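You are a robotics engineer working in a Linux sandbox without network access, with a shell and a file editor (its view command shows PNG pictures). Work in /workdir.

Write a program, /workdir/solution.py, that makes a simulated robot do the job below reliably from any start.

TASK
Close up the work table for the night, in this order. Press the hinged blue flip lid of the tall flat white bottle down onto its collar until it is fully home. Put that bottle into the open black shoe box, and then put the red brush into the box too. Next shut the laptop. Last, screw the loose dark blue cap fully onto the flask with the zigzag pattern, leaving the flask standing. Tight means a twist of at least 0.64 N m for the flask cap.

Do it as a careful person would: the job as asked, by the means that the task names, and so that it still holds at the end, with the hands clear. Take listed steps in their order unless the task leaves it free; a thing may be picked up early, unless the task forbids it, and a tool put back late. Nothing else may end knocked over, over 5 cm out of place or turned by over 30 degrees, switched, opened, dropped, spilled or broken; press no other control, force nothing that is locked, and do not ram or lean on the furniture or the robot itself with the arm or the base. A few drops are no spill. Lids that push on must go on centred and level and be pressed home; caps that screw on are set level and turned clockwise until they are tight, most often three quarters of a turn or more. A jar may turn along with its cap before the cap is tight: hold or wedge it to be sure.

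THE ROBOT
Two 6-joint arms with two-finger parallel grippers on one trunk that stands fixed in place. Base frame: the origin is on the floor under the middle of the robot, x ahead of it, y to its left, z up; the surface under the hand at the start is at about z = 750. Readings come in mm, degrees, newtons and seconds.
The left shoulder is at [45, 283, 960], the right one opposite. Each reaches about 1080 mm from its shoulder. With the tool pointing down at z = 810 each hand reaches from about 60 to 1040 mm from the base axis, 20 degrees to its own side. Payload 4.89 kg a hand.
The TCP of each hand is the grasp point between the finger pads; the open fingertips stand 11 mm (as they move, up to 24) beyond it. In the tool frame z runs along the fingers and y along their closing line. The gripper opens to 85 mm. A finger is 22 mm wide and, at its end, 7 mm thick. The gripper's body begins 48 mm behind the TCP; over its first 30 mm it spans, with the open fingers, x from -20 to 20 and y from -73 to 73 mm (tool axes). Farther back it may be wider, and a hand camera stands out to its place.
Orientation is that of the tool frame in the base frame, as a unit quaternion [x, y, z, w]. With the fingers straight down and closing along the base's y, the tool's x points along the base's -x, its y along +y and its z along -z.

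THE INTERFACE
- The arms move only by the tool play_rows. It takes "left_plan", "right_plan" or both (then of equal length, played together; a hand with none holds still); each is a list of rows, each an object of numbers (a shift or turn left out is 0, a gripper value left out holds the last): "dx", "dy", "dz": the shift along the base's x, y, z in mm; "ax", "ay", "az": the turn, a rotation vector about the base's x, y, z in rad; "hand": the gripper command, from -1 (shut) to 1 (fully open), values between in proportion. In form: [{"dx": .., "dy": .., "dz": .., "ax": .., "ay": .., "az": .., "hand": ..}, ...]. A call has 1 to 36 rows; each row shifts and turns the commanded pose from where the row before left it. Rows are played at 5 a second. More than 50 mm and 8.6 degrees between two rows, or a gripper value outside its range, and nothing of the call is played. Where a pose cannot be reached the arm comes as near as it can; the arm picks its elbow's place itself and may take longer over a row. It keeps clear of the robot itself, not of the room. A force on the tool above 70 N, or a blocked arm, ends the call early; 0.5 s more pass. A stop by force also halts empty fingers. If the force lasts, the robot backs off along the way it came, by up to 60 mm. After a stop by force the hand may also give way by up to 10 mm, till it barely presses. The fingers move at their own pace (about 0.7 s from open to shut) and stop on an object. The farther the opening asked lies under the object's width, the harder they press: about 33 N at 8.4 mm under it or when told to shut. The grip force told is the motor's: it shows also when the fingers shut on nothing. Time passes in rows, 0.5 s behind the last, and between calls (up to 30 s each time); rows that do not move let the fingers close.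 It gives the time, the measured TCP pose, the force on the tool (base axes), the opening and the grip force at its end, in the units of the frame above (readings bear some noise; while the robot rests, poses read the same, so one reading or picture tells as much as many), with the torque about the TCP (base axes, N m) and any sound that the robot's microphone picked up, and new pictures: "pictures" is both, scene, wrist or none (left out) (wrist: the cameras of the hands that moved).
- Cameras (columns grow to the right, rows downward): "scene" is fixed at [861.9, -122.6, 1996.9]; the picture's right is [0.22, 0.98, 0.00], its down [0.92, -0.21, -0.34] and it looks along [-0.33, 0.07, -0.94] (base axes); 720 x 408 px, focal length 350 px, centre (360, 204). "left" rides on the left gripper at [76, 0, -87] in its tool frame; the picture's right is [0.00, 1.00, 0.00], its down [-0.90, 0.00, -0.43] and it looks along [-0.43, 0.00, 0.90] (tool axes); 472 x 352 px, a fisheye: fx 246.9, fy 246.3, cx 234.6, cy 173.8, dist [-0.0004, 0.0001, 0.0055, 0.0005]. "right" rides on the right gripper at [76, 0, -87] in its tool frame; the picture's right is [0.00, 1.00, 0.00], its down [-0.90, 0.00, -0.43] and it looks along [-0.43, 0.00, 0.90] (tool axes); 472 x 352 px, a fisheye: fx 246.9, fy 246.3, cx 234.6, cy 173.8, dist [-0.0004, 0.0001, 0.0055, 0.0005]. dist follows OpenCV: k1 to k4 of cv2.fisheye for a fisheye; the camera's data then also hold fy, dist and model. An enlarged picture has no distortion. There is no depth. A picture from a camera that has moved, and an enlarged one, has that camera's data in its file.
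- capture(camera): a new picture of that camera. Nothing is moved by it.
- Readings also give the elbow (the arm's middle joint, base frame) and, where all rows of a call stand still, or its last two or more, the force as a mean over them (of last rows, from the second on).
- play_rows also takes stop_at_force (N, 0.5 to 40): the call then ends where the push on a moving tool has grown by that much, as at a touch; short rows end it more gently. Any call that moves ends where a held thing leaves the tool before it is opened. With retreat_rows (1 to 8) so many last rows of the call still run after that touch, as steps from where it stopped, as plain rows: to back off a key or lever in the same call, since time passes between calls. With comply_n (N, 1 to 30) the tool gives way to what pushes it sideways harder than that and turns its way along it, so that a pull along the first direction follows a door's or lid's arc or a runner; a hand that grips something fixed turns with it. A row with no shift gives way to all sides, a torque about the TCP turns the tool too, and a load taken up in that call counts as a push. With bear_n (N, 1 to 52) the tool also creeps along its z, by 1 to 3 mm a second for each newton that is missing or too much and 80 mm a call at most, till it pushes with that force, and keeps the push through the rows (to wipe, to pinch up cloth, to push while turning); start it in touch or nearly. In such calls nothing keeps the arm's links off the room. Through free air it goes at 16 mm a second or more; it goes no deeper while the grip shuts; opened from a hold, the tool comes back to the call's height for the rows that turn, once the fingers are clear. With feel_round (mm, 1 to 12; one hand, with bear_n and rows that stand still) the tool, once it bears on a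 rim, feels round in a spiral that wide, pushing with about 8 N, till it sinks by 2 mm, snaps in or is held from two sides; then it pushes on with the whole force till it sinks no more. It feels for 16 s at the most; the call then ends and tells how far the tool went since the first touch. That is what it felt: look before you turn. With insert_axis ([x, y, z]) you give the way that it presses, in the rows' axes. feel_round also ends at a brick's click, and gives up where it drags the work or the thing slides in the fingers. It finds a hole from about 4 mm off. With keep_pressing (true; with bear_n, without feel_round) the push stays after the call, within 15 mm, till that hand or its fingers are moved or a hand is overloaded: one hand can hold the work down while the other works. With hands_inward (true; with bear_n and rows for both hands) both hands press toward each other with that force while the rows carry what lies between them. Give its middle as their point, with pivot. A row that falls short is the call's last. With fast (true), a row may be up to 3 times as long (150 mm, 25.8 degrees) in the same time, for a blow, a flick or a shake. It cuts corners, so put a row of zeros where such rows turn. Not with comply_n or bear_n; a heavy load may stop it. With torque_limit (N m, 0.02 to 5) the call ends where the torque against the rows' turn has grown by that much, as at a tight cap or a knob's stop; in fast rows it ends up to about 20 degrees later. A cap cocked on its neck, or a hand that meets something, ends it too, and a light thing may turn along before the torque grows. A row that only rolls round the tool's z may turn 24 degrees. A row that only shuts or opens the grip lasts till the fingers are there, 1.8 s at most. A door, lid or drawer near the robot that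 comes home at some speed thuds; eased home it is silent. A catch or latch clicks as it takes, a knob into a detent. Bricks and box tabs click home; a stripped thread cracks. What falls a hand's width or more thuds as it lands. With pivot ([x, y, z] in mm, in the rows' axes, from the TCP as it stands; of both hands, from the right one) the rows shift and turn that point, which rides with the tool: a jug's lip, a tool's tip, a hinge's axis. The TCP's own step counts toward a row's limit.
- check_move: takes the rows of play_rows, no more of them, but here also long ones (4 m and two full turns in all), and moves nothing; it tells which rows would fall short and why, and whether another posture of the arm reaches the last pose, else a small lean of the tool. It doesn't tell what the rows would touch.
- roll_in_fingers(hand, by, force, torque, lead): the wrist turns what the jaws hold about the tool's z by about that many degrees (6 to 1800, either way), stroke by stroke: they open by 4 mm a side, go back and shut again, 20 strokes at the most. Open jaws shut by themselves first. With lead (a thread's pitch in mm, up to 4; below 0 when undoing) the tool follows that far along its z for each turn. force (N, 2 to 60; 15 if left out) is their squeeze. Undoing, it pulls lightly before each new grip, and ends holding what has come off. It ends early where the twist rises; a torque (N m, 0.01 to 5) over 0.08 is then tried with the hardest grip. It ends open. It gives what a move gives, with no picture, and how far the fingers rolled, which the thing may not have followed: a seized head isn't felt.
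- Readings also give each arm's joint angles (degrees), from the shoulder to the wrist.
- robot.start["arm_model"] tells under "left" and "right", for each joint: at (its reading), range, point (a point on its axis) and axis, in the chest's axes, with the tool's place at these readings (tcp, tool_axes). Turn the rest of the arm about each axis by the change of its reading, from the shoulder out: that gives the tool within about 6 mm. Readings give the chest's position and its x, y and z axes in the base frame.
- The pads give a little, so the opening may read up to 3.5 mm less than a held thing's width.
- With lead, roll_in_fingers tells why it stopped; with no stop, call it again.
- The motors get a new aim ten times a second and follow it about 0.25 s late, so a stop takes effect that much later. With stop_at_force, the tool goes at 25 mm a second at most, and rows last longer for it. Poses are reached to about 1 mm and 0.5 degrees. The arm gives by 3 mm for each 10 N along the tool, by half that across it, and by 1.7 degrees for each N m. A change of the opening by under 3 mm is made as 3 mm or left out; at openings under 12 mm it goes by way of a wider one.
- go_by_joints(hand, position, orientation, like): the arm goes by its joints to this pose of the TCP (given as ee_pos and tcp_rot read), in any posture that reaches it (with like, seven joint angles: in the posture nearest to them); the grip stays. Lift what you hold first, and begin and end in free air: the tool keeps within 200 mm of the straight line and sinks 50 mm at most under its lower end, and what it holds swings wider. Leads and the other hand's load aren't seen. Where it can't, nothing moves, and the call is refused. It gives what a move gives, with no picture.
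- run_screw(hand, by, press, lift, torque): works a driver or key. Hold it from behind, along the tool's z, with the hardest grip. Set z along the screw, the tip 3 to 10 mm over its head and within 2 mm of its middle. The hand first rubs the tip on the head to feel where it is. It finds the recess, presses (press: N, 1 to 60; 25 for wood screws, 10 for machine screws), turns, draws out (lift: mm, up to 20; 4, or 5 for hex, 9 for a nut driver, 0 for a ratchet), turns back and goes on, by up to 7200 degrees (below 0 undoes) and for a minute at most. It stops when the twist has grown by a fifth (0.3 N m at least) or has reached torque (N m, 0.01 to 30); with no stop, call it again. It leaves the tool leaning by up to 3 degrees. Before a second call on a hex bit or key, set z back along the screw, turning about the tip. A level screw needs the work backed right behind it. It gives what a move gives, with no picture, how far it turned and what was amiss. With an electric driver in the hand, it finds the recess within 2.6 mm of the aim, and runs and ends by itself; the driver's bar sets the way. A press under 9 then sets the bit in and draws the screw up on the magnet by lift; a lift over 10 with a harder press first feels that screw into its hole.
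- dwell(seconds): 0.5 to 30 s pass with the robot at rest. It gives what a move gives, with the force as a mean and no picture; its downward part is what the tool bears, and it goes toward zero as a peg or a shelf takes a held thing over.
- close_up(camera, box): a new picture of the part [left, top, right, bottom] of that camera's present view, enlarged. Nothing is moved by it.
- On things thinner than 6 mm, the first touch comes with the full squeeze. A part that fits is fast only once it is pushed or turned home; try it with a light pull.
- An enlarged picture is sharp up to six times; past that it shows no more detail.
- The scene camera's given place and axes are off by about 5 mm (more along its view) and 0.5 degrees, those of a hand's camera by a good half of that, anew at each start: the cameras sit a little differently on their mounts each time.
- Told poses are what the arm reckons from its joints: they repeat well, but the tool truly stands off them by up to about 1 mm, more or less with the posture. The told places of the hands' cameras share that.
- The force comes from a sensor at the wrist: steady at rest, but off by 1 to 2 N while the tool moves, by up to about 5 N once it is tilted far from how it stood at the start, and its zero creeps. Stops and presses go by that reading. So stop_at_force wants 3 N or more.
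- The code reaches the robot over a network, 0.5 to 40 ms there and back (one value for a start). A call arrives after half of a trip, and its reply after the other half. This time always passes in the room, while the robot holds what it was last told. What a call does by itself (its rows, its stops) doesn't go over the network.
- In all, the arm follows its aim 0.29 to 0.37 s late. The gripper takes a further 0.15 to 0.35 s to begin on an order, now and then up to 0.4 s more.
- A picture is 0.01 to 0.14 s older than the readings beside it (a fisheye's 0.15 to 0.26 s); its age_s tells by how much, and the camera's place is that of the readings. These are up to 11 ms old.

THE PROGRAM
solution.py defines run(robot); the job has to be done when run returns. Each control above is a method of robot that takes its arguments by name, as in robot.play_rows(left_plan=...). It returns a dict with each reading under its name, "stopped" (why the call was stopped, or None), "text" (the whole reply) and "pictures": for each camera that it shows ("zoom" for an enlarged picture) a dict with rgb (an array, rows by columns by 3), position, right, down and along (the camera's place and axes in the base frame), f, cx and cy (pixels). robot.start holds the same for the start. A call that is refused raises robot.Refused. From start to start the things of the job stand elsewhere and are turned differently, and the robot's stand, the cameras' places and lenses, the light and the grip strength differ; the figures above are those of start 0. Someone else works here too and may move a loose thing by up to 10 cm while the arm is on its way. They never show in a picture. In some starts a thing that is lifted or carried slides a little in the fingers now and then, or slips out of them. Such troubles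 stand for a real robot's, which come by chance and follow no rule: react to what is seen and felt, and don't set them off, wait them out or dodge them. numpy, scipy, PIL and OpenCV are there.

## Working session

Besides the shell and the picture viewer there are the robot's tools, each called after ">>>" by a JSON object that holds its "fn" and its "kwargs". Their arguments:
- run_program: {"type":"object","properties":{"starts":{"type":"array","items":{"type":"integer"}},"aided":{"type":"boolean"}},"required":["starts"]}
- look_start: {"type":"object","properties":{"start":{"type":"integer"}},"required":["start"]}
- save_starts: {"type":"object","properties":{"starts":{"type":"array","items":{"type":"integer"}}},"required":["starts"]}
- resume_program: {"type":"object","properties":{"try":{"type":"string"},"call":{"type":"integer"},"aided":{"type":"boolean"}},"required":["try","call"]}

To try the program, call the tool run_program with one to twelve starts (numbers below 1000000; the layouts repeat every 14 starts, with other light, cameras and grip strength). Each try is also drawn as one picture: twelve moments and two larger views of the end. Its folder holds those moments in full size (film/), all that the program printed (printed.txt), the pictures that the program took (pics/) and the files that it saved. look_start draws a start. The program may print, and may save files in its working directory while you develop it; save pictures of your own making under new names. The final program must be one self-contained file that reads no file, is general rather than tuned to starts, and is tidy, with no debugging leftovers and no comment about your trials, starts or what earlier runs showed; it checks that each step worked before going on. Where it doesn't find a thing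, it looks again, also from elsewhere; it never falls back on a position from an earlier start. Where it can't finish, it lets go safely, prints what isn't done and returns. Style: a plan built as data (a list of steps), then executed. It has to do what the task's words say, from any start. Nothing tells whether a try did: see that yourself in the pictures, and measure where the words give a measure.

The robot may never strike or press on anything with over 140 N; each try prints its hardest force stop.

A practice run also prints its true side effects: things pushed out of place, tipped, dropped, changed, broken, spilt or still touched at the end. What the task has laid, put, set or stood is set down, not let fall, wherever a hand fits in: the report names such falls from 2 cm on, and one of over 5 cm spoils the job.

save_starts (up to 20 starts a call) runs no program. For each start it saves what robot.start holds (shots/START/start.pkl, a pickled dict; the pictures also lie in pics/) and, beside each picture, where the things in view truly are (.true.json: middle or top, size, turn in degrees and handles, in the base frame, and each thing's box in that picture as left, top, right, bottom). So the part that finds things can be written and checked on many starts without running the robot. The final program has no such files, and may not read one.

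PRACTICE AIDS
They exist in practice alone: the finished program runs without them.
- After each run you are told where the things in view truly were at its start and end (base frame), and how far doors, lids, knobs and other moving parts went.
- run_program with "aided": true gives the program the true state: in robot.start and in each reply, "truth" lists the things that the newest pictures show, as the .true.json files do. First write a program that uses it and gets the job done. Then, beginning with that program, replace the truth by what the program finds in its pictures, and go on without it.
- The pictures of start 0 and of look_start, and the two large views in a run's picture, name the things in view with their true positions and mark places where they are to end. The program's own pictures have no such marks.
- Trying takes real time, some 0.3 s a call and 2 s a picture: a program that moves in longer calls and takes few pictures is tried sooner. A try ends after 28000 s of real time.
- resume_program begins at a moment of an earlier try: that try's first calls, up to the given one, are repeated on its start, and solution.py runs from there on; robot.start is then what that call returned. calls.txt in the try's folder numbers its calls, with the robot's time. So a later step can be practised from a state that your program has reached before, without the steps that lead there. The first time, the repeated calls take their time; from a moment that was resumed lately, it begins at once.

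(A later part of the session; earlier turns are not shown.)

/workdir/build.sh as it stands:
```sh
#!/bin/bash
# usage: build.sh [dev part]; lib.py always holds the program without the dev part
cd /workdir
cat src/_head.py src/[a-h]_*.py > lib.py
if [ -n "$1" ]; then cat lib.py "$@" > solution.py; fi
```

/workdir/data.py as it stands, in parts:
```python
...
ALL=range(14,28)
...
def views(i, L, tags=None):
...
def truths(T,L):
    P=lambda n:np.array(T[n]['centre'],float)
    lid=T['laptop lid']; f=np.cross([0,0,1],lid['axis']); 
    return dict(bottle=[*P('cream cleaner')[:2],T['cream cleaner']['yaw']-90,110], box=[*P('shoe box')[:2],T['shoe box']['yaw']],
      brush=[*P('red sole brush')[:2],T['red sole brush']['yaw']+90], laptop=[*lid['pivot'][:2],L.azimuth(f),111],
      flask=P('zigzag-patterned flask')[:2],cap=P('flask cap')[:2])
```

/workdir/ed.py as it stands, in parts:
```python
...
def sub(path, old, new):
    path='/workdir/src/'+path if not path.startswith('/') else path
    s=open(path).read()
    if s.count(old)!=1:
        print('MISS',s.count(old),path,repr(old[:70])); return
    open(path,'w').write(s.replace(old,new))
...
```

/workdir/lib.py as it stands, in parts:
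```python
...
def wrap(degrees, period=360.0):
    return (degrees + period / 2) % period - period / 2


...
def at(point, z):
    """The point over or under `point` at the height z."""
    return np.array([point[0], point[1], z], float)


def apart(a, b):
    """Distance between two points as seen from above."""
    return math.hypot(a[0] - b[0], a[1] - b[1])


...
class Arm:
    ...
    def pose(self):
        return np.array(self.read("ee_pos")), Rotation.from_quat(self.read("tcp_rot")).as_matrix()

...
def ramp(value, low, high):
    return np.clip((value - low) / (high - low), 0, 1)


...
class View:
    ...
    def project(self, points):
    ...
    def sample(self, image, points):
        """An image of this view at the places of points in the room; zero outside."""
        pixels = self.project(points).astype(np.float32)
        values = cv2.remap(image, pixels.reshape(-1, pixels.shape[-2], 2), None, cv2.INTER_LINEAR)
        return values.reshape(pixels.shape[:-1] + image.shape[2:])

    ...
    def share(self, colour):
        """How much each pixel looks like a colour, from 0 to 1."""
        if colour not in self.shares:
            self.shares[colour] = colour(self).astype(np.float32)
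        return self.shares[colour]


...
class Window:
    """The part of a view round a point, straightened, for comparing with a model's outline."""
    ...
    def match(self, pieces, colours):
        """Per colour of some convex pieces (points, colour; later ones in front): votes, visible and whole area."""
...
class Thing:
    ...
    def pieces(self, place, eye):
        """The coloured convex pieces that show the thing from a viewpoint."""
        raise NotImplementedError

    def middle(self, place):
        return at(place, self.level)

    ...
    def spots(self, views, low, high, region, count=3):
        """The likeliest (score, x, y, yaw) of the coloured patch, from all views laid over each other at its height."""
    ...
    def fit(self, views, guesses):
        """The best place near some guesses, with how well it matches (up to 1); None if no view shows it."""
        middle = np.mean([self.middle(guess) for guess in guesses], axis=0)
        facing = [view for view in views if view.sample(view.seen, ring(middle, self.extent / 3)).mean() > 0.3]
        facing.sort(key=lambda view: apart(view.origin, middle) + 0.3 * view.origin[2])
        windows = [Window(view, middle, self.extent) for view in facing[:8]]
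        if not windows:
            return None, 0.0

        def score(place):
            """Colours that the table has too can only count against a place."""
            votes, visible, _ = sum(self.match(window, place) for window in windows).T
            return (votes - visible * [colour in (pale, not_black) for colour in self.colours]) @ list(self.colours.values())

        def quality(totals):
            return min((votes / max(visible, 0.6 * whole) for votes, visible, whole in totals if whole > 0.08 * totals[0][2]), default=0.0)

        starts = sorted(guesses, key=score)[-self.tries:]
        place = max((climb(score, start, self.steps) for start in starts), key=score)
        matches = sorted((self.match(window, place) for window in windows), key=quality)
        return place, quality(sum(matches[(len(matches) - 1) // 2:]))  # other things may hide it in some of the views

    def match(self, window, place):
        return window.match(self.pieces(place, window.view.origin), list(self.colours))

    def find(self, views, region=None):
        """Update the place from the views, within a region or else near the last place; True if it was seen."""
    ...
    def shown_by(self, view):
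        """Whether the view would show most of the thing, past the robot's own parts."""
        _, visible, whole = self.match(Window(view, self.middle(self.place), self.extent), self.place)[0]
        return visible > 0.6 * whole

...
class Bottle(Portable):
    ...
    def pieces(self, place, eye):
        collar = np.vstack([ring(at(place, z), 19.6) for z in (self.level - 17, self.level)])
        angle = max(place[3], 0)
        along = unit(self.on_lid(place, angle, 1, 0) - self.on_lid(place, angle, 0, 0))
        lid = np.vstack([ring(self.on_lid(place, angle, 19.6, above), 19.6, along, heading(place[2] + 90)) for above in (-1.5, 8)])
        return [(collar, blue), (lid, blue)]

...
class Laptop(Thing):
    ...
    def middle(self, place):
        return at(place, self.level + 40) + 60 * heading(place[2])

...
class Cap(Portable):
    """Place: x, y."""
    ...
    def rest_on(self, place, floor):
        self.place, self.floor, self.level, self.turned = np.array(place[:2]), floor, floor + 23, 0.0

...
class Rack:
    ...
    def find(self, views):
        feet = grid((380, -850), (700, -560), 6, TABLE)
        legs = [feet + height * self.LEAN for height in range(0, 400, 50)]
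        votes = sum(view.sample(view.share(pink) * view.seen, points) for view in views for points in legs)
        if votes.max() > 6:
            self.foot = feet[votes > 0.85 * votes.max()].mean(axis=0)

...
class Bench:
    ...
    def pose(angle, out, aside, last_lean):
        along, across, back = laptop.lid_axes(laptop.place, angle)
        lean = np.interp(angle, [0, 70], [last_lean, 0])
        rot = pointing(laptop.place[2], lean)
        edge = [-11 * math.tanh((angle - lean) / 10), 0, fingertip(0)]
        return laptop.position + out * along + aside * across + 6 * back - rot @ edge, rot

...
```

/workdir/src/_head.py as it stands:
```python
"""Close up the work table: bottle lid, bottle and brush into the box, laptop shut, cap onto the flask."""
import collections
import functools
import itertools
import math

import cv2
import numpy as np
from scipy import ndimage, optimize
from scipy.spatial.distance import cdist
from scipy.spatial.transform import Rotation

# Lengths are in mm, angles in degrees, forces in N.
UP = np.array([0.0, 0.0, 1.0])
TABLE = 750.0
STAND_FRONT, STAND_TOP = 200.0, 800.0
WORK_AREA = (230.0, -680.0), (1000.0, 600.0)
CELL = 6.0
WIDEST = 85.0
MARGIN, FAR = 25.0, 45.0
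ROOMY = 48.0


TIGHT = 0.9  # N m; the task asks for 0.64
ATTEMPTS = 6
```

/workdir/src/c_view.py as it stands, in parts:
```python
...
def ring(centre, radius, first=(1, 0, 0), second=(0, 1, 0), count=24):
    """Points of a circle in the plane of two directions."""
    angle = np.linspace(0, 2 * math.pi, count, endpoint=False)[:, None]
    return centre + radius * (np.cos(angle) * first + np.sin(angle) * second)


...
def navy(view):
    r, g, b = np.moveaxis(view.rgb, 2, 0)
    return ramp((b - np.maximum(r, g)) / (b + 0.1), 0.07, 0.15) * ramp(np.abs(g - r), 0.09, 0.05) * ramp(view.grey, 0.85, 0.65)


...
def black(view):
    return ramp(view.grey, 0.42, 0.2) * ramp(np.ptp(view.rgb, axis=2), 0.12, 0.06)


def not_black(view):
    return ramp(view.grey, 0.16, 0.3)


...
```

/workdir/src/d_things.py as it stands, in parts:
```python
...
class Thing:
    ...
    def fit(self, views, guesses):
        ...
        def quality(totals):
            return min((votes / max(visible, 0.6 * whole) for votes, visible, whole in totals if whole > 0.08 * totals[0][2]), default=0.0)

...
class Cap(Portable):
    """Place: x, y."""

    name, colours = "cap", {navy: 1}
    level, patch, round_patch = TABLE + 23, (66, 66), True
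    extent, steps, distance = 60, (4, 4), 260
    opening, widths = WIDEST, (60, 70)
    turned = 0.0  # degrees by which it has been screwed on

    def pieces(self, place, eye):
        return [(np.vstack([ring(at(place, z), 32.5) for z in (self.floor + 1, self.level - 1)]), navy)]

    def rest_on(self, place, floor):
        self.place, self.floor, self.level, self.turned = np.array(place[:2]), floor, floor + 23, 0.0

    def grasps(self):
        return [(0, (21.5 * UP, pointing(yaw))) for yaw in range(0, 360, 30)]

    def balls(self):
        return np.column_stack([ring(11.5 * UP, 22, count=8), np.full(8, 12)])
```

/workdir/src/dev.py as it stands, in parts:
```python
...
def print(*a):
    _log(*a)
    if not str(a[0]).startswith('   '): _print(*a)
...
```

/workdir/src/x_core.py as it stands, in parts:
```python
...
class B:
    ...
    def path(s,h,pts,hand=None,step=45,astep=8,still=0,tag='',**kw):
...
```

```bash
cd /workdir && cat src/f_steps.py src/g_cap.py
```

```text
# --------------------------------------------------------------------------- picking up and setting down

def grip(bench, arm, thing, pose, eyes=None, sign=None):
    """From the standoff feel the way to a pose, looking at each stage whether the thing is still there, and shut the jaws on it."""
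    start = arm.pose
    try:
        for distance in np.linspace(thing.standoff, 0, math.ceil(thing.standoff / 34) + 1)[1:]:
            bench.confirm(eyes or arm, sign or thing)
            if not arm.follow([backed(pose, distance)], 10, stop_at_force=4):
                raise Failed(f"the fingers met something on their way to the {thing.name}")
        bench.confirm(eyes or arm, sign or thing)
        if not thing.widths[0] <= arm.squeeze() <= thing.widths[1]:
            raise Failed(f"the jaws shut to {arm.opening:.0f} mm, not on the {thing.name}")
    except Failed:
        arm.open(thing.opening)
        arm.follow([start], 15)
        raise


def lift(bench, arm, thing, grasp):
    """Lift the gripped thing clear."""
    pose = composed(thing.frame(), grasp)
    arm.holds(thing, grasp)
    way = [backed(pose, 10), backed(pose, thing.standoff)] if thing.backs_out and pose[1][2, 2] > -0.99 else [raised(pose, 10)]
    if arm.follow(way[:1], 5):
        arm.follow([*way[1:], clear_above(bench, arm, way[-1])], 20)
    still_held(arm)


def pick(bench, arm, thing, grasp):
    """Take the thing with a grasp given in its frame."""
    pose = composed(thing.frame(), grasp)
    arm.open(thing.opening)
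    bench.go(arm, backed(pose, thing.standoff))
    grip(bench, arm, thing, pose)
    lift(bench, arm, thing, grasp)


def still_held(arm):
    if not arm.held.widths[0] <= arm.opening <= arm.held.widths[1]:
        thing = arm.held
        thing.move_to([*composed(arm.pose, inverse(arm.grasp))[0][:2], *thing.place[2:]])
        arm.holds(None)
        raise Failed(f"the {thing.name} slipped out of the fingers")


def clear_above(bench, arm, pose):
    """The lowest pose straight above at which hand and load have the full margin to the known things."""
    poses = [raised(pose, height) for height in range(arm.held.slide // 2 + 15, 260, 15)]
    gaps = [arm.room([each], bench.obstacles(), arm.opening, arm.load)[0] for each in poses]
    return poses[int(np.argmax(np.minimum(gaps, MARGIN + 5)))]


def carry(bench, arm, goal):
    try:
        bench.go(arm, goal, 28)
    finally:
        still_held(arm)


def set_down(bench, arm, place):
    """From above a place, lower the held thing until it stands, let go and draw back."""
    thing = arm.held
    pose = composed(thing.frame(place), arm.grasp)
    above = arm.pose
    if arm.follow([raised(pose, thing.slide + 8)], 10, stop_at_force=4):
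        arm.follow([raised(pose, -12)], 3, stop_at_force=4)
    still_held(arm)
    if arm.pose[0][2] > pose[0][2] + thing.slide + 15:
        arm.follow([above], 15)
        still_held(arm)
        raise Failed(f"the {thing.name} met something on its way down")
    arm.open(min(thing.widths[1] + 12, WIDEST))
    arm.holds(None)
    thing.place = np.array([*place, *thing.place[len(place):]])
    arm.follow([backed(arm.pose, thing.standoff)], 15)


def rate_place(bench, arm, thing, grasp, place, other=None):
    pose = composed(thing.frame(place), grasp)
    load = placed(thing.balls(), inverse(grasp))
    if not arm.reaches([raised(pose, height) for height in range(0, 201, 40)]):
        return -math.inf
    opening = min(thing.widths[1] + 12, WIDEST)
    drawn_back = bench.rating(arm, [backed(pose, thing.standoff)], opening, thing, other=other)
    return min(bench.rating(arm, [pose], opening, thing, load=load, other=other), drawn_back)


def free_places(bench, thing):
    """Places on the bare table with room all round, nearest first."""
    points = sorted(grid(*WORK_AREA, CELL, TABLE)[::5, ::5][bench.inland[::5, ::5] > 70], key=lambda point: apart(point, thing.place))
    posts = np.vstack(bench.obstacles(thing))
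    turns = [[thing.place[2] + turned] for turned in (0, -45, 45, -90, 90)] if len(thing.place) > 2 else [[]]
    for point, direction in itertools.product(points, turns):
        place = (*point[:2], *direction)
        balls = placed(thing.balls(), thing.frame(place))
        if gap_to_posts(balls, posts) >= 35 and bench.on_table(balls, 50).all():
            yield place


def rate_again(bench, arm, thing, place, other=None):
    """How easily a hand could take the thing from a place."""
    upright = [grasp for _, grasp in thing.grasps() if grasp[1][2, 2] < -0.99]
    return max(rate_place(bench, arm, thing, grasp, place, other) for grasp in upright[::max(len(upright) // 4, 1)])


def lay_down(bench, arm, taker=None, other=None):
    """Put the held thing on a free place of the table where it is easy to take again."""
    thing, choices = arm.held, []
    for place in [tuple(thing.place[:3]), *itertools.islice(free_places(bench, thing), 0, 600, 4)]:
        again = rate_again(bench, taker or arm, thing, place, other)
        choices.append((rate_place(bench, arm, thing, arm.grasp, place) + max(again, 0) - 0.03 * apart(place, thing.place), place))
    place, = best(choices, f"lay the {thing.name} down")
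    carry(bench, arm, clear_above(bench, arm, composed(thing.frame(place), arm.grasp)))
    set_down(bench, arm, place)


def rated_grasps(bench, thing):
    """(rating, arm, grasp) of the ways to take a thing, best first."""
    found = []
    for arm, (bonus, grasp) in itertools.product(bench.arms, thing.grasps()):
        pose = composed(thing.frame(), grasp)
        poses = [backed(pose, distance) for distance in (0, thing.standoff / 2, thing.standoff)]
        found.append((bonus + bench.rating(arm, poses, thing.opening, thing), arm, grasp))
    return sorted((each for each in found if each[0] > -math.inf), key=lambda each: -each[0])


def rated_berths(bench, arm, thing, grasp):
    """(rating, place) in the box; places far from the things that are still to be handled are preferred."""
    later = [other.place for other in (bench.brush, bench.flask) if other is not thing]
    return [(rate_place(bench, arm, thing, grasp, berth) + 0.02 * min(apart(berth, place) - 400 for place in later)
             + 0.1 * (apart(berth, bench.box.place) - thing.off_middle), berth)
            for berth in thing.berths(bench.box)]


def put_in_box(bench, thing):
    """Put a thing into the box; first move it to a free place if no grasp suits both where it is and the box."""
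    bench.look_at(bench.box)
    for last_chance in (False, False, True):
        bench.refine_clutter(thing, bench.look_at(thing))
        grasps = rated_grasps(bench, thing)
        direct = [(rating + 3 * min(max(rated_berths(bench, arm, thing, grasp))[0] - ROOMY, 0), arm, grasp) for rating, arm, grasp in grasps[:16]]
        if last_chance or any(each[0] > grasps[0][0] - thing.patience for each in direct):
            break
        arm, grasp = best(grasps, f"take the {thing.name}")
        pick(bench, arm, thing, grasp)
        lay_down(bench, arm)
    arm, grasp = best(direct, f"put the {thing.name} into the box")
    pick(bench, arm, thing, grasp)
    for _ in range(3):
        berth, = best(rated_berths(bench, arm, thing, grasp), f"put the {thing.name} into the box")
        carry(bench, arm, clear_above(bench, arm, composed(thing.frame(berth), grasp)))
        view = bench.picture(arm)
        if not bench.box.shown_by(view) or bench.box.still_there(view):
            return set_down(bench, arm, berth)
        bench.box.find([view])
    raise Failed("the box is no longer where it was")


def is_in_box(bench, thing):
    bench.look_at(thing)
    return bench.box.beyond(placed(thing.balls(), thing.frame())).max() < 0


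# --------------------------------------------------------------------------- the two lids

def shut_flip_lid(bench):
    """Tip the lid over with the flat side of the shut fingers, then press it home."""
    bottle = bench.bottle
    bench.look_at(bottle)
    forward = heading(bottle.place[2])
    first = float(np.clip(bottle.place[3] + 10, 25, 90))
    points = [bottle.on_lid(bottle.place, angle, 32, 8) - 11 * forward + fingertip(0) * UP for angle in np.linspace(first, 18, 6)]
    points.insert(0, points[0] - 22 * forward - 5 * UP if first > 75 else points[0] + 12 * (UP - forward))
    choices = []
    for arm, (bonus, way) in itertools.product(bench.arms, ((5, 180), (0, 0))):
        poses = [(point, pointing(bottle.place[2] + way)) for point in [points[0] + 60 * UP, *points]]
        choices.append((bonus + bench.rating(arm, poses, 0, bottle), arm, poses))
    arm, poses = best(choices, "reach the flip lid")
    bench.go(arm, poses[0])
    bench.confirm(arm, bottle)
    arm.squeeze()
    try:
        if not arm.follow(poses[1:2], 10, stop_at_force=4):
            raise Failed("the fingers met something behind the flip lid")
        bench.confirm(arm, bottle)
        arm.follow(poses[2:], 4)
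        if arm.shift(-22 * UP, 2, stop_at_force=4):
            raise Failed("the fingers found no lid to press")
        arm.play([{"dx": 0.0}] * 8, bear_n=36)
        above = arm.pose[0][2] - fingertip(0) - (bottle.level + 10)
    finally:
        arm.follow([(at(arm.pose[0], poses[0][0][2]), arm.pose[1])], 15)
    print(f"  the flip lid was pressed down to {above:+.1f} mm from home")
    if abs(above) > 2.5:
        raise Failed("the flip lid did not go home")


def flip_lid_is_shut(bench):
    bench.look_at(bench.bottle)
    return bench.bottle.place[3] < Bottle.SHUT


def shut_laptop(bench):
    """Push the back of the lid along its arc with the shut fingers, and press it down at the end."""
    laptop = bench.laptop
    bench.look_at(laptop)

    def pose(angle, out, aside, last_lean):
        along, across, back = laptop.lid_axes(laptop.place, angle)
        lean = np.interp(angle, [0, 70], [last_lean, 0])
        rot = pointing(laptop.place[2], lean)
        edge = [-11 * math.tanh((angle - lean) / 10), 0, fingertip(0)]
        return laptop.position + out * along + aside * across + 6 * back - rot @ edge, rot

    choices = []
    for arm, out, aside, last_lean in itertools.product(bench.arms, (190, 160), (0, -50, 50, -100, 100), (25, 40)):
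        poses = [pose(angle, out, aside, last_lean) for angle in np.linspace(max(laptop.place[3], 0) + 16, 7, 13)]
        poses.insert(0, raised(poses[0], 85))
        choices.append((bench.rating(arm, poses, 0, laptop) - 0.03 * abs(aside) + 0.1 * out, arm, poses))
    arm, poses = best(choices, "reach the laptop's lid")
    bench.go(arm, poses[0])
    bench.confirm(arm, laptop, 18)
    arm.squeeze()
    try:
        if not arm.follow(poses[1:2], 10, stop_at_force=5) or not arm.follow(poses[2:], 10, stop_at_force=25):
            raise Failed("the hand met something while it pushed the laptop's lid")
        arm.shift(-45 * UP, 3, stop_at_force=10)
        above = placed(gripper_balls(0), arm.pose)[:, 2].min() - 7 - (TABLE + 24)
    finally:
        arm.shift(60 * UP, 15)
    print(f"  the laptop's lid was pressed down to {above:+.1f} mm from shut")
    laptop.place[3] = 0
    if abs(above) > 7:
        raise Failed("the laptop's lid did not come down onto its base")


def laptop_is_shut(bench):
    bench.look_at(bench.laptop)
    return bench.laptop.place[3] < 12


# --------------------------------------------------------------------------- the flask's cap

def beside_mouth(arm, flask, turned):
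    """A pose from which the camera looks down into the mouth."""
    yaw = arm.bearing(flask.position) + turned
    return flask.position + 70 * heading(yaw) + 70 * UP, pointing(yaw)


def stroke(arm, flask, height=25):
    """Poses on the cap through one clockwise stroke of the wrist."""
    return [(flask.position + height * UP, pointing(arm.bearing(flask.position) + turned)) for turned in range(100, -121, -20)]


def rated_holds(bench, holder):
    """(rating, holder, pose) of the ways to hold the flask from the side, out of the way of the hand that turns."""
    flask, turner = bench.flask, holder.other
    busy = stroke(turner, flask)[::2] + [beside_mouth(turner, flask, turned) for turned in range(-80, 101, 45)]
    turning = min(bench.rating(turner, [pose, raised(pose, 60)], WIDEST, flask, bench.cap) for pose in busy)
    if turning == -math.inf:
        return []
    swept = np.vstack([turner.balls(pose, WIDEST) for pose in busy])
    over_cap = np.array([[*bench.cap.place, TABLE + 400, 90]])
    found = []
    for yaw, lean in itertools.product(range(0, 360, 10), (68, 60)):
        pose = backed((at(flask.place, TABLE + 110), pointing(yaw, lean)), 3)
        poses = [backed(pose, distance) for distance in np.linspace(0, flask.standoff, 4)]
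        rating = bench.rating(holder, poses, WIDEST, flask, other=swept) + 0.3 * lean + turning
        if rating > -math.inf:
            rating += 0.3 * max(gap_to_posts(holder.balls(pose, WIDEST), over_cap), 0)
        found.append((rating - 0.03 * apart(turner.model.base, bench.cap.place), holder, pose))
    return found


def hold_flask(bench, holder, pose):
    """Grip the flask while the other hand's camera watches it from above."""
    flask, turner = bench.flask, holder.other
    bench.go(turner, beside_mouth(turner, flask, -80))
    holder.open(WIDEST)
    bench.travel(holder, backed(pose, flask.standoff))
    grip(bench, holder, flask, pose, turner, bench.cap if bench.cap.floor > TABLE else flask)
    holder.holds(flask)


def release_flask(holder):
    holder.open(WIDEST)
    holder.follow([backed(holder.pose, holder.held.standoff)], 15)
    holder.holds(None)


def measure_mouth(bench, arm):
    """Look into the flask from two opposite sides; its true middle lies between the two sightings."""
    flask, sightings = bench.flask, []
    for turned in (-80, 100):
        bench.go(arm, beside_mouth(arm, flask, turned))
        sightings.append(flask.mouth(bench.close_up(arm, bench.picture(arm), flask.position, 55)))
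        if sightings[-1] is None or apart(sightings[-1], flask.place) > 12:
            raise Failed("the flask's mouth cannot be seen clearly")
    flask.move_to(np.mean(sightings, axis=0)[:2])


def take_cap(bench, arm):
    """Grip the cap twice, a quarter turn apart, so that it lies centred between the fingers, and lift it."""
    cap, choices = bench.cap, []
    for (_, grasp), quarter in itertools.product(cap.grasps(), (90, -90)):
        poses = [composed(cap.frame(), (grasp[0], turn(UP, quarter * part) @ grasp[1])) for part in (1, 0.5, 0)]
        wrist = abs(wrap(azimuth(-poses[-1][1][:, 0]) - arm.bearing(cap.position) - 100))
        choices.append((bench.rating(arm, [backed(poses[0], cap.standoff), *poses], WIDEST, cap) - 0.03 * wrist, poses, grasp))
    poses, grasp = best(choices, "take the cap")
    bench.go(arm, backed(poses[0], cap.standoff))
    grip(bench, arm, cap, poses[0])
    arm.open(WIDEST)
    arm.follow(poses[1:])
    arm.squeeze()
    lift(bench, arm, cap, grasp)


def set_cap_on(bench, arm):
    """Lower the held cap onto the mouth."""
    flask = bench.flask
    carry(bench, arm, stroke(arm, flask, 62)[0])
    arm.follow(stroke(arm, flask, 48)[:1], 7)
    still_held(arm)
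    arm.settle(stroke(arm, flask, 48)[0], 0.3)
    touched = not arm.follow(stroke(arm, flask, 12)[:1], 2, stop_at_force=5)
    still_held(arm)
    print("   touched", touched, (arm.pose[0] - flask.position).round(1), arm.read("force"))
    if not touched:
        raise Failed("the cap did not come down on the flask")
    arm.holds(None)
    bench.cap.rest_on(flask.place, flask.level)


def wind(arm, cap, degrees, rows, **options):
    """Turn the gripped cap clockwise and count how far; True if nothing stopped the hand."""
    before = arm.pose[1][:, 0]
    free = arm.play([{"az": -math.radians(degrees / rows)}] * rows, **options)
    cap.turned += degrees / 2 + wrap(-angle_about(UP, before, arm.pose[1][:, 0]) - degrees / 2)
    print("   wind", round(cap.turned), (arm.pose[0] - at(cap.place, cap.floor)).round(1), arm.read("force"), arm.read("moment"))
    return free


def regrip(bench, arm):
    """Open the jaws, swing the wrist back to the beginning of a stroke and grip the cap again."""
    poses = stroke(arm, bench.flask)
    arm.open(WIDEST)
    arm.follow(poses[int(np.argmax([np.trace(pose[1].T @ arm.pose[1]) for pose in poses]))::-1])
    zero = arm.twist()
    if not bench.cap.widths[0] <= arm.squeeze() <= bench.cap.widths[1]:
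        raise Failed(f"the jaws shut to {arm.opening:.0f} mm, not on the cap")
    return zero


def turn_cap(bench, arm):
    """Run the cap down stroke by stroke until it resists, then turn it slowly; returns whether it resisted, and whether it is tight."""
    cap, resisted = bench.cap, False
    for _ in range(5):
        free = wind(arm, cap, 220, 36, bear_n=6, torque_limit=0.3)
        resisted = resisted or not free
        zero = regrip(bench, arm)
        for _ in range(0 if free else 4):
            wind(arm, cap, 18, 30, torque_limit=max(TIGHT - (arm.twist() - zero), 0.1))
            if "torque" in (bench.rig.state["stopped"] or ""):
                return True, True
        if cap.turned > 600 and not resisted:
            break
    return resisted, False


def take_cap_off(bench, arm):
    """Turn a badly seated cap back and lift it off, unless it holds fast."""
    cap = bench.cap
    arm.open(WIDEST)
    arm.follow(stroke(arm, bench.flask))
    arm.squeeze()
    wind(arm, cap, -220, 36)
    if arm.shift(40 * UP, 4, stop_at_force=8):
        cap.rest_on(cap.place, TABLE)
        arm.holds(cap, (21.5 * UP, arm.pose[1]))


def screw_cap_on(bench):
    """One hand holds the flask; the other sets the cap on and turns it tight."""
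    flask, cap = bench.flask, bench.cap
    bench.refine_clutter(cap, bench.look_at(cap))
    on_flask = cap.floor > TABLE
    if on_flask:
        flask.move_to(cap.place)
    else:
        bench.refine_clutter(flask, bench.look_at(flask))
    holder, pose = best([hold for arm in bench.arms for hold in rated_holds(bench, arm)], "hold the flask and turn the cap")
    arm, holding = holder.other, holder.balls(pose, WIDEST)
    if not on_flask and rate_again(bench, arm, cap, cap.place, holding) < 30:
        mover, grasp = best(rated_grasps(bench, cap), "take the cap")
        pick(bench, mover, cap, grasp)
        lay_down(bench, mover, arm, holding)
    hold_flask(bench, holder, pose)
    if on_flask:
        bench.go(arm, stroke(arm, flask, 25 + cap.standoff)[0])
        grip(bench, arm, cap, stroke(arm, flask)[0])
    else:
        measure_mouth(bench, arm)
        take_cap(bench, arm)
        set_cap_on(bench, arm)
    try:
        resisted, tight = turn_cap(bench, arm)
        if not resisted or cap.turned < 200:
            take_cap_off(bench, arm)
            raise Failed("the cap did not run onto its thread")
    finally:
        if arm.held is None:
            arm.open(WIDEST)
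            arm.shift(60 * UP, 15)
    release_flask(holder)
    if not tight:
        raise Failed("the cap is not tight")
    print(f"  the cap met a twist of {TIGHT} N m after {cap.turned:.0f} degrees")


def cap_is_on(bench):
    bench.look_at(bench.cap)
    return bench.cap.floor > TABLE and apart(bench.cap.place, bench.flask.place) < 15
```

```bash
cd /workdir && cat ed.py logv.py tmp/t35.py tmp/dv.sh; ls runs | tail -20; ls runs/020_start2
```

```text
"""dev: tolerant edits; reports misses instead of aborting"""
def sub(path, old, new):
    path='/workdir/src/'+path if not path.startswith('/') else path
    s=open(path).read()
    if s.count(old)!=1:
        print('MISS',s.count(old),path,repr(old[:70])); return
    open(path,'w').write(s.replace(old,new))
def span(path, first, last, new):
    """replace from the text `first` up to (not including) `last`; last=None: to the end"""
    path='/workdir/src/'+path
    s=open(path).read()
    if first not in s or (last and last not in s[s.index(first):]):
        print('MISS span',path,first,last); return
    a=s.index(first); b=s.index(last,a) if last else len(s)
    open(path,'w').write(s[:a]+new+s[b:])
"""dev: rebuild views from a run's log.pkl"""
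import pickle, glob, numpy as np, tr
def load(run):
    d=glob.glob(f'/workdir/runs/{run}*')[0] if not run.startswith('runs') else run
    return pickle.load(open(d+'/log.pkl','rb')), int(d.split('start')[-1].split('_')[0])
def views(run, L, calls=None):
    log,i=load(run); st=tr.start(i%14)
    class R: start=st
    rig=L.Rig(R); vs=[]
    for n,name,args,pics,state,T,extra in log:
        if calls is not None and n not in calls: continue
        rig.state.update(state)
        for a,(s,l) in zip(rig.arms,extra): a.camera_shift,a.load=s,l
        arm=[a for a in rig.arms if a.name==args['camera']][0] if args.get('camera') in ('left','right') else None
        for k,p in pics.items():
            v=L.View(p, arm.pose[1]@arm.camera_shift if arm else np.zeros(3), [] if k=='zoom' else np.vstack([a.body() for a in rig.arms]))
            v.n=n; v.raw=p['rgb']; v.T=T; v.pose=arm.pose if arm else None; v.kind=k; v.state=state
            vs.append(v)
    return vs
import sys; sys.path.insert(0,'.')
import lib as L, logv, numpy as np, cv2, data
np.set_printoptions(precision=1,suppress=True,linewidth=200)
ims=[]
for run,calls in (('020_start2',range(143,156)),('020_start6',range(150,164)),('020_start11',range(140,156))):
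  for v in logv.views(run,L,calls):
    b=L.Brush(); b.place=np.array(data.truths(v.T,L)['brush'])
    p,q=b.fit([v],[b.place])
    w=L.Window(v,b.middle(b.place),b.extent); print(run,v.n,b.match(w,b.place).round().tolist(),b.shown_by(v),p if p is None else p-b.place,round(q,2), (v.origin-b.position).round())
    im=v.raw.copy()
    for pts,c in b.pieces(b.place,v.origin):
        cv2.polylines(im,[cv2.convexHull(v.project(pts).astype(np.int32))],True,(0,255,0),1)
    last=[im[:,:,::-1],np.dstack([v.share(L.red)*255,v.seen*100,v.share(L.dark)*255]).astype(np.uint8)[:,:,::-1].copy()]
    if q<0.3 and len(ims)<8: ims+=last
if ims: cv2.imwrite('tmp/m.png',cv2.resize(np.vstack([np.hstack(ims[0::2]),np.hstack(ims[1::2])]),None,fx=0.65,fy=0.65,interpolation=cv2.INTER_AREA))
#!/bin/bash
# dv.sh RUN_START FROM TO : filtered dev log
sed -n "/^${2:-1}\./,/^${3:-9}\./p" /workdir/runs/$1/dev.txt | grep -v "force on the tool changed" | sed 's/the commanded pose.*one//; s/ M \[[^]]*\]//; s/^ *//' | cut -c1-${W:-160}
017_start3
017_start7
018_start11
018_start2
018_start3
018_start4
018_start5
018_start6
018_start7
019_start11
019_start2
019_start3
019_start4
019_start6
019_start7
020_start11
020_start2
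020_start4
020_start6
020_start7
calls.txt
dev.txt
film
film.png
log.pkl
pics
printed.txt
solution.py
```

```bash
cd /workdir && python - <<'E'
from ed import *
sub('d_things.py','''        facing.sort(key=lambda view: apart(view.origin, middle) + 0.3 * view.origin[2])
        windows = [Window(view, middle, self.extent) for view in facing[:8]]
        if not windows:
            return None, 0.0
''','''        nearest = sorted(facing or views, key=lambda view: apart(view.origin, middle) + 0.3 * view.origin[2])
        windows = [Window(view, middle, self.extent) for view in nearest[:8]]
''')
sub('d_things.py','''(up to 1); None if no view shows it."""''','''(up to 1)."""''')
E
./build.sh && cat data.py | head -40 && cat > tmp/t36.py <<'E'
"""replay every single-view confirm on logged pictures where the hand is near a thing"""
import sys; sys.path.insert(0,'.')
import lib as L, logv, numpy as np, data, glob
np.set_printoptions(precision=1,suppress=True,linewidth=200)
from multiprocessing import Pool
def one(run):
    out=[]
    try: vs=logv.views(run,L)
    except Exception as e: return [f'{run} {e}']
    for v in vs:
        if v.kind=='zoom' or not v.T: continue
        tr=data.truths(v.T,L)
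        for cls in (L.Bottle,L.Brush,L.Cap,L.Flask):
            t=cls(); 
            if t.name not in tr: continue
            t.place=np.array(tr[t.name],float)
            name=dict(bottle='cream cleaner',brush='red sole brush',cap='flask cap',flask='zigzag-patterned flask')[t.name]
            c=v.T[name]['centre']
            if t.name=='cap' and c[2]>800: 
                if c[2]>975 or L.apart(c,tr['flask'])>10: continue
                t.rest_on(t.place,950)
            elif t.name!='flask' and abs(c[2]-dict(bottle=852,brush=770,cap=761)[t.name])>15: continue
            if t.name=='flask' and v.T['flask cap']['centre'][2]>800: continue
            d=np.linalg.norm(v.pose[0]-t.middle(t.place))
            if d>135: continue
            sh=t.shown_by(v); p,q=t.fit([v],[t.place])
            out.append((t.name,run,v.n,round(d),bool(sh),round(q,2),round(L.apart(p,t.place),1)))
    return out
if __name__=='__main__':
    runs=[r.split('/')[-1] for p in sys.argv[1:] for r in sorted(glob.glob(f'runs/{p}*'))]
    res=[x for r in Pool(4).map(one,runs) for x in r]
    for name in ('bottle','brush','cap','flask'):
        r=[x for x in res if x[0]==name]; s=[x for x in r if x[4]]
        print(name,len(r),'shown',len(s),'q pct',np.percentile([x[5] for x in s],[0,5,50]) if s else None,'err',np.percentile([x[6] for x in s],[50,95,100]) if s else None)
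        for x in s:
            if x[5]<0.3 or x[6]>7: print('   ',x)
    print([x for x in res if isinstance(x,str)])
E
nproc; time python tmp/t36.py 019 020
```

```text
import glob,pickle
def load(i):
    return pickle.load(open(glob.glob(f'/workdir/runs/01[34]_start{i}/data.pkl')[0],'rb'))
ALL=range(14,28)
import numpy as np, tr
def views(i, L, tags=None):
    out,T=load(i); st=tr.start(i%14)
    class R: start=st
    rig=L.Rig(R); vs=[]
    for tag,arm,pic,state in out:
        if tags and tag not in tags: continue
        rig.state.update(state)
        v=L.View(pic,np.zeros(3),np.vstack([a.body() for a in rig.arms])); v.tag=tag; v.arm=arm; v.raw=pic['rgb']
        v.pose=[a for a in rig.arms if a.name==arm][0].pose
        vs.append(v)
    return vs,T
def truths(T,L):
    P=lambda n:np.array(T[n]['centre'],float)
    lid=T['laptop lid']; f=np.cross([0,0,1],lid['axis']); 
    return dict(bottle=[*P('cream cleaner')[:2],T['cream cleaner']['yaw']-90,110], box=[*P('shoe box')[:2],T['shoe box']['yaw']],
      brush=[*P('red sole brush')[:2],T['red sole brush']['yaw']+90], laptop=[*lid['pivot'][:2],L.azimuth(f),111],
      flask=P('zigzag-patterned flask')[:2],cap=P('flask cap')[:2])
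2multiprocessing.pool.RemoteTraceback: 
"""
Traceback (most recent call last):
  File "/workdir/tmp/t36.py", line 12, in one
    tr=data.truths(v.T,L)
  File "/workdir/data.py", line 22, in truths
    flask=P('zigzag-patterned flask')[:2],cap=P('flask cap')[:2])
                                              ~^^^^^^^^^^^^^
  File "/workdir/data.py", line 18, in <lambda>
    P=lambda n:np.array(T[n]['centre'],float)
                        ~^^^
KeyError: 'flask cap'
"""

The above exception was the direct cause of the following exception:

Traceback (most recent call last):
  File "/workdir/tmp/t36.py", line 31, in <module>
    res=[x for r in Pool(4).map(one,runs) for x in r]
                    ~~~~~~~~~~~^^^^^^^^^^
KeyError: 'flask cap'

real	0m29.340s
user	0m47.505s
sys	0m4.432s
```

```bash
cd /workdir && sed -i "s/        tr=data.truths(v.T,L)/        try: tr=data.truths(v.T,L)\n        except KeyError: continue/; s/Pool(4)/Pool(2)/" tmp/t36.py && time python tmp/t36.py 019 020
```

```text
bottle 302 shown 298 q pct [-0.1  0.6  0.9] err [ 2.9  7.5 32.3]
    ('bottle', '019_start11', 86, 103, True, np.float64(-0.15), 3.6)
    ('bottle', '019_start11', 89, 82, True, np.float64(0.36), 25.5)
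    ('bottle', '019_start11', 92, 67, True, np.float64(0.14), 20.5)
    ('bottle', '019_start11', 115, 109, True, np.float64(0.87), 8.3)
    ('bottle', '019_start4', 77, 112, True, np.float64(0.86), 7.7)
    ('bottle', '019_start6', 101, 69, True, np.float64(0.97), 9.5)
    ('bottle', '019_start7', 95, 69, True, np.float64(0.31), 9.1)
    ('bottle', '019_start7', 109, 111, True, np.float64(0.9), 7.3)
    ('bottle', '019_start7', 479, 111, True, np.float64(0.9), 7.5)
    ('bottle', '019_start7', 523, 112, True, np.float64(0.9), 7.5)
    ('bottle', '019_start7', 661, 111, True, np.float64(0.88), 7.9)
    ('bottle', '019_start7', 843, 110, True, np.float64(0.9), 7.5)
    ('bottle', '019_start7', 846, 111, True, np.float64(0.91), 7.8)
    ('bottle', '019_start7', 887, 112, True, np.float64(0.9), 7.7)
    ('bottle', '019_start7', 928, 112, True, np.float64(0.89), 7.7)
    ('bottle', '019_start7', 1028, 111, True, np.float64(0.88), 8.1)
    ('bottle', '020_start11', 86, 104, True, np.float64(-0.14), 3.2)
    ('bottle', '020_start11', 89, 82, True, np.float64(0.35), 32.3)
    ('bottle', '020_start11', 92, 67, True, np.float64(0.14), 19.8)
    ('bottle', '020_start11', 115, 111, True, np.float64(0.87), 7.5)
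    ('bottle', '020_start4', 59, 111, True, np.float64(0.85), 7.6)
    ('bottle', '020_start7', 96, 68, True, np.float64(0.3), 9.2)
brush 171 shown 170 q pct [0.7 0.7 0.9] err [2.9 4.1 4.8]
cap 16 shown 16 q pct [0.6 0.6 0.7] err [ 6.3  9.8 10.2]
    ('cap', '019_start3', 278, 84, True, np.float64(0.72), 7.1)
    ('cap', '019_start3', 281, 54, True, np.float64(0.7), 7.3)
    ('cap', '019_start3', 284, 27, True, np.float64(0.67), 9.3)
    ('cap', '019_start3', 287, 2, True, np.float64(0.62), 9.6)
    ('cap', '019_start3', 347, 55, True, np.float64(0.71), 7.2)
    ('cap', '019_start3', 350, 26, True, np.float64(0.66), 8.4)
    ('cap', '019_start3', 353, 1, True, np.float64(0.63), 10.2)
flask 33 shown 30 q pct [0.7 0.7 0.9] err [4.5 8.6 9.2]
    ('flask', '019_start2', 85, 130, True, np.float64(0.9), 7.7)
    ('flask', '019_start2', 88, 122, True, np.float64(0.88), 8.2)
    ('flask', '019_start2', 91, 123, True, np.float64(0.92), 9.2)
    ('flask', '020_start2', 85, 130, True, np.float64(0.91), 7.6)
    ('flask', '020_start2', 88, 123, True, np.float64(0.89), 8.3)
    ('flask', '020_start2', 91, 122, True, np.float64(0.91), 8.8)
[]
real	0m30.116s
user	0m55.278s
sys	0m2.692s
```

```bash
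cd /workdir && cat > tmp/t37.py <<'E'
import sys; sys.path.insert(0,'.')
import lib as L, logv, numpy as np, cv2, data
np.set_printoptions(precision=1,suppress=True,linewidth=200)
top,bot=[],[]
for run,calls,cls in (('019_start3',(278,287),L.Cap),('020_start2',(91,),L.Flask),('020_start7',(96,),L.Bottle)):
  for v in logv.views(run,L,calls):
    b=cls(); b.place=np.array(data.truths(v.T,L)[b.name],float)
    if b.name=='bottle': b.place[3]=v.T['cream cleaner flip lid']['now']
    p,q=b.fit([v],[b.place]); print(run,v.n,p-b.place,q)
    im=v.raw.copy()
    for pl,col in ((b.place,(0,255,0)),(p,(255,0,0))):
      for pts,c in b.pieces(pl,v.origin):
        cv2.polylines(im,[cv2.convexHull(v.project(pts).astype(np.int32))],True,col,1)
    top.append(im[:,:,::-1]); s=v.share(next(iter(b.colours)))*255
    bot.append(np.dstack([s,v.seen*100,s]).astype(np.uint8))
cv2.imwrite('tmp/m.png',cv2.resize(np.vstack([np.hstack(top),np.hstack(bot)]),None,fx=0.75,fy=0.75,interpolation=cv2.INTER_AREA))
E
python tmp/t37.py
```

```text
019_start3 278 [5.8 4.2] 0.7203322808945691
019_start3 287 [7.8 5.6] 0.617958444522384
020_start2 91 [2.4 8.5] 0.9142823388000914
020_start7 96 [  1.6   1.   -3.4 -15.1] 0.9205689303762041
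```

View /workdir/tmp/m.png

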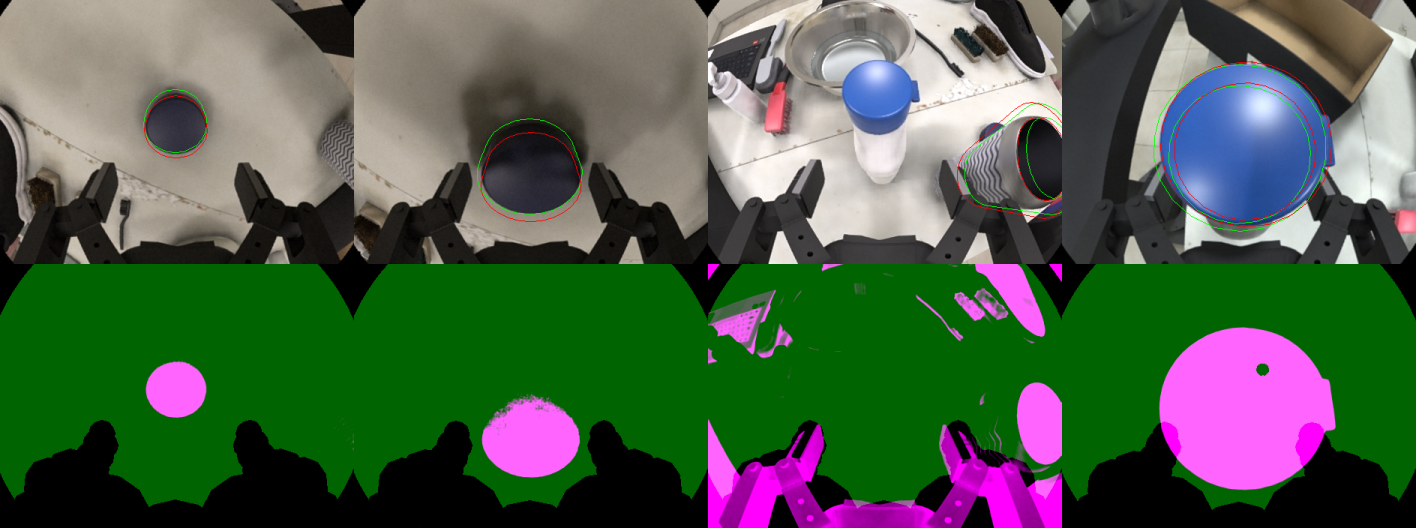

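```bash
cd /workdir && python - <<'E'
from ed import *
sub('c_view.py','''def not_black(view):''','''def inky(view):
    return np.maximum(navy(view), black(view))


def not_black(view):''')
sub('d_things.py','''name, colours = "cap", {navy: 1}''','''name, colours = "cap", {navy: 1, inky: 0.5}''')
sub('d_things.py','''        return [(np.vstack([ring(at(place, z), 32.5) for z in (self.floor + 1, self.level - 1)]), navy)]''',
'''        bottom, top = (ring(at(place, z), 32.5) for z in (self.floor + 1, self.level - 1))
        return [(np.vstack([bottom, top]), inky), (top, navy)]''')
E
./build.sh; python tmp/t37.py; python tmp/t36.py 017 019 020 | grep -A12 '^cap'; cat tmp/t12.py | head -40
```

```text
019_start3 278 [2.2 2.7] -0.007522949209761998
019_start3 287 [0.1 2.9] 0.7463170851703127
020_start2 91 [2.4 8.5] 0.9142823388000914
020_start7 96 [  1.6   1.   -3.4 -15.1] 0.9205689303762041
cap 17 shown 17 q pct [-0.6 -0.4  0.7] err [3.5 5.1 5.2]
    ('cap', '017_start0', 224, 80, True, np.float64(-0.57), 2.1)
    ('cap', '019_start3', 278, 84, True, np.float64(-0.01), 3.5)
    ('cap', '019_start3', 344, 84, True, np.float64(-0.35), 2.9)
    ('cap', '019_start3', 347, 55, True, np.float64(0.23), 2.9)
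    ('cap', '020_start7', 307, 56, True, np.float64(0.03), 3.5)
flask 37 shown 32 q pct [0.7 0.7 0.9] err [4.5 8.5 9.2]
    ('flask', '019_start2', 85, 130, True, np.float64(0.9), 7.7)
    ('flask', '019_start2', 88, 122, True, np.float64(0.88), 8.2)
    ('flask', '019_start2', 91, 123, True, np.float64(0.92), 9.2)
    ('flask', '020_start2', 85, 130, True, np.float64(0.91), 7.6)
    ('flask', '020_start2', 88, 123, True, np.float64(0.89), 8.3)
    ('flask', '020_start2', 91, 122, True, np.float64(0.91), 8.8)
import sys,time; sys.path.insert(0,'/workdir')
from data import *
import lib as L, cv2
np.set_printoptions(precision=1,suppress=True,linewidth=200)
names=sys.argv[1].split(','); tags=sys.argv[2].split(',')
for i in ALL:
    vs,T=views(i,L,tags); tt=truths(T,L); line=f'{i} '
    for K in (L.Bottle,L.Box,L.Brush,L.Laptop,L.Flask,L.Cap):
        th=K()
        if th.name not in names: continue
        t=time.time(); ok=th.find(vs, None if 'survey' in tags else np.array(tt[th.name][:2])+20)
        if ok:
            e=th.place-tt[th.name]
            if len(e)>2: e[2]=L.wrap(e[2],180 if th.name=='box' else 360)
            line+=f'| {th.name} {e} q{th.quality:.2f} {time.time()-t:.1f}s '
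        else: line+=f'| {th.name} NONE q{th.quality:.2f}'
    print(line,flush=True)
```

```bash
cd /workdir && python - <<'E'
from ed import *
sub('c_view.py','np.maximum(navy(view), black(view))','np.maximum(navy(view), ramp(view.grey, 0.62, 0.38))')
E
./build.sh; python tmp/t36.py 017 019 020 | grep -A8 '^cap' | grep -v flask; cat > tmp/t38.py <<'E'
"""finds on the stored survey and close views; t38.py names tags"""
import sys,time; sys.path.insert(0,'/workdir')
from data import *
import lib as L, cv2
np.set_printoptions(precision=1,suppress=True,linewidth=200)
names=sys.argv[1].split(','); tags=sys.argv[2].split(',')
for i in ALL:
    vs,T=views(i,L,tags); tt=truths(T,L); line=f'{i} '
    for K in (L.Bottle,L.Box,L.Brush,L.Laptop,L.Flask,L.Cap):
        th=K()
        if th.name not in names: continue
        th.place=np.array(tt[th.name],float)+15
        ok=th.find(vs, (lambda p: p[...,0]<1000) if 'survey' in tags else None)
        if ok:
            e=th.place-tt[th.name]
            if len(e)>2: e[2]=L.wrap(e[2],180 if th.name=='box' else 360)
            line+=f'| {th.name} {e} q{th.quality:.2f} '
        else: line+=f'| {th.name} NONE q{th.quality:.2f}'
    print(line,flush=True)
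E
paste <(python tmp/t38.py cap survey) <(python tmp/t38.py cap cap)
```

```text
cap 17 shown 17 q pct [0.5 0.6 0.8] err [3.2 5.1 5.3]
[]
14 | cap [-2.6 -1.7] q0.70 	14 | cap [-3.4  1.2] q0.93 
15 | cap [-0.5  0.6] q0.71 	15 | cap [-0.6 -0.4] q0.79 
16 | cap [-0.8  2.7] q0.65 	16 | cap [-2.6 -3.2] q0.83 
17 | cap [-0.1 -0.6] q0.74 	17 | cap [-1.1 -1.3] q0.77 
18 | cap NONE q0.24	18 | cap [-0.4  0.7] q0.96 
19 | cap [ 2.8 -0.9] q0.62 	19 | cap [ 0.1 -0.1] q0.66 
20 | cap [-0.4 -0.7] q0.62 	20 | cap [-1.2 -0.7] q0.92 
21 | cap [ 0.8 -0.1] q0.61 	21 | cap [ 0.4 -0. ] q0.81 
22 | cap [-0.7  1.4] q0.63 	22 | cap [-0.5  0.1] q0.84 
23 | cap [-2.6 -2.1] q0.73 	23 | cap [-1.2 -1.7] q0.83 
24 | cap [0.6 4.9] q0.66 	24 | cap [ 0.7 -0.2] q0.56 
25 | cap [-3.5  1.2] q0.61 	25 | cap NONE q0.00
26 | cap [-4.4  1.6] q0.57 	26 | cap [-2.2 -0.3] q0.83 
27 | cap [-5.1  4.4] q0.63 	27 | cap [-2.2  0.5] q0.82 
```

```bash
cd /workdir && cat > tmp/t39.py <<'E'
import sys; sys.path.insert(0,'/workdir')
from data import *
import lib as L, cv2
np.set_printoptions(precision=2,suppress=True,linewidth=200)
print(len(views(25,L,['cap'])[0]))
vs,T=views(18,L,['survey']); tt=truths(T,L)
c=L.Cap(); c.place=np.array(tt['cap'])
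print(c.spots(vs,*L.WORK_AREA,lambda p:p[...,0]<1000), c.place)
p,q=c.fit(vs,[c.place]); print(p,q)
ims=[]
for v in vs:
    w=L.Window(v,c.middle(p),c.extent); m=c.match(w,p)
    if m[0][1]>0:
        print(m.round().tolist())
        ims.append(np.vstack([(v.sample(v.rgb,w.points)*200).clip(0,255)[:,:,::-1],np.dstack([v.sample(v.share(L.navy),w.points)*255]*3)]).astype(np.uint8))
cv2.imwrite('tmp/m.png',np.hstack(ims))
E
python tmp/t39.py
```

```text
0
[(np.float32(0.9356915), np.float64(447.7999999999997), np.float64(-297.19999999999845), 0), (np.float32(0.3420271), np.float64(164.0), np.float64(-429.1999999999989), 0)] [ 450. -300.]
[ 448.21 -297.43] 0.24374981960906517
[[-130.0, 357.0, 4188.0], [-1048.0, 1929.0, 2482.0]]
[[4908.0, 5463.0, 5463.0], [336.0, 1922.0, 1922.0]]
[[3899.0, 5478.0, 5478.0], [887.0, 1925.0, 1925.0]]
[[6332.0, 7059.0, 7059.0], [-3.0, 667.0, 667.0]]
[[5255.0, 6833.0, 6833.0], [93.0, 927.0, 927.0]]
[[6189.0, 6802.0, 6847.0], [72.0, 902.0, 902.0]]
[[4976.0, 6112.0, 7060.0], [-342.0, 631.0, 631.0]]
```

View /workdir/tmp/m.png

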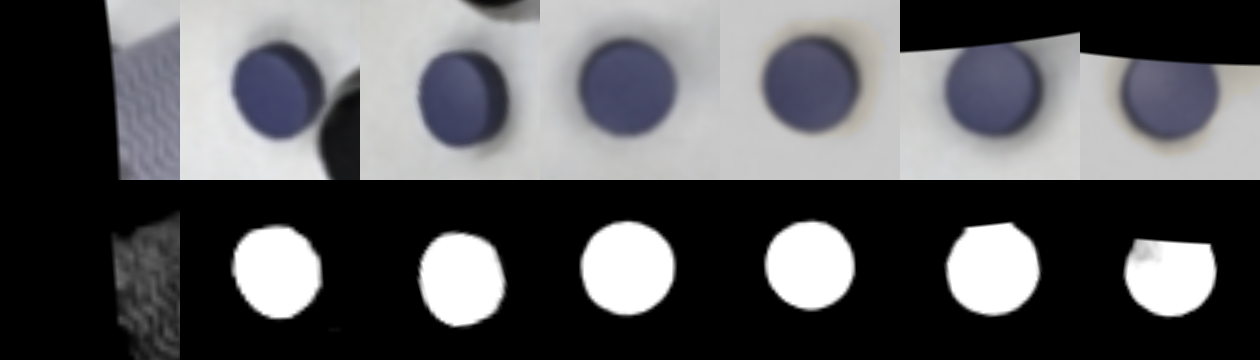

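```bash
cd /workdir && python - <<'E'
from ed import *
sub('d_things.py','''            return min((votes / max(visible, 0.6 * whole) for votes, visible, whole in totals if whole > 0.08 * totals[0][2]), default=0.0)''',
'''            telling = [(votes, visible, whole) for (votes, visible, whole), colour in zip(totals, self.colours) if colour is not inky]
            return min((votes / max(visible, 0.6 * whole) for votes, visible, whole in telling if whole > 0.08 * totals[0][2]), default=0.0)''')
E
./build.sh src/dev.py; python tmp/t38.py cap survey | tr '\n' ' '
```

```text
14 | cap [-2.6 -1.7] q0.86  15 | cap [-0.5  0.6] q0.80  16 | cap [-0.8  2.7] q0.65  17 | cap [-0.1 -0.6] q0.81  18 | cap [-1.6  2.8] q0.88  19 | cap [ 2.8 -0.9] q0.89  20 | cap [-0.4 -0.7] q0.92  21 | cap [ 0.8 -0.1] q0.90  22 | cap [-0.7  1.4] q0.81  23 | cap [-2.6 -2.1] q0.85  24 | cap [0.6 4.9] q0.74  25 | cap [-3.5  1.2] q0.85  26 | cap [-4.4  1.6] q0.88  27 | cap [-5.1  4.4] q0.81  
```

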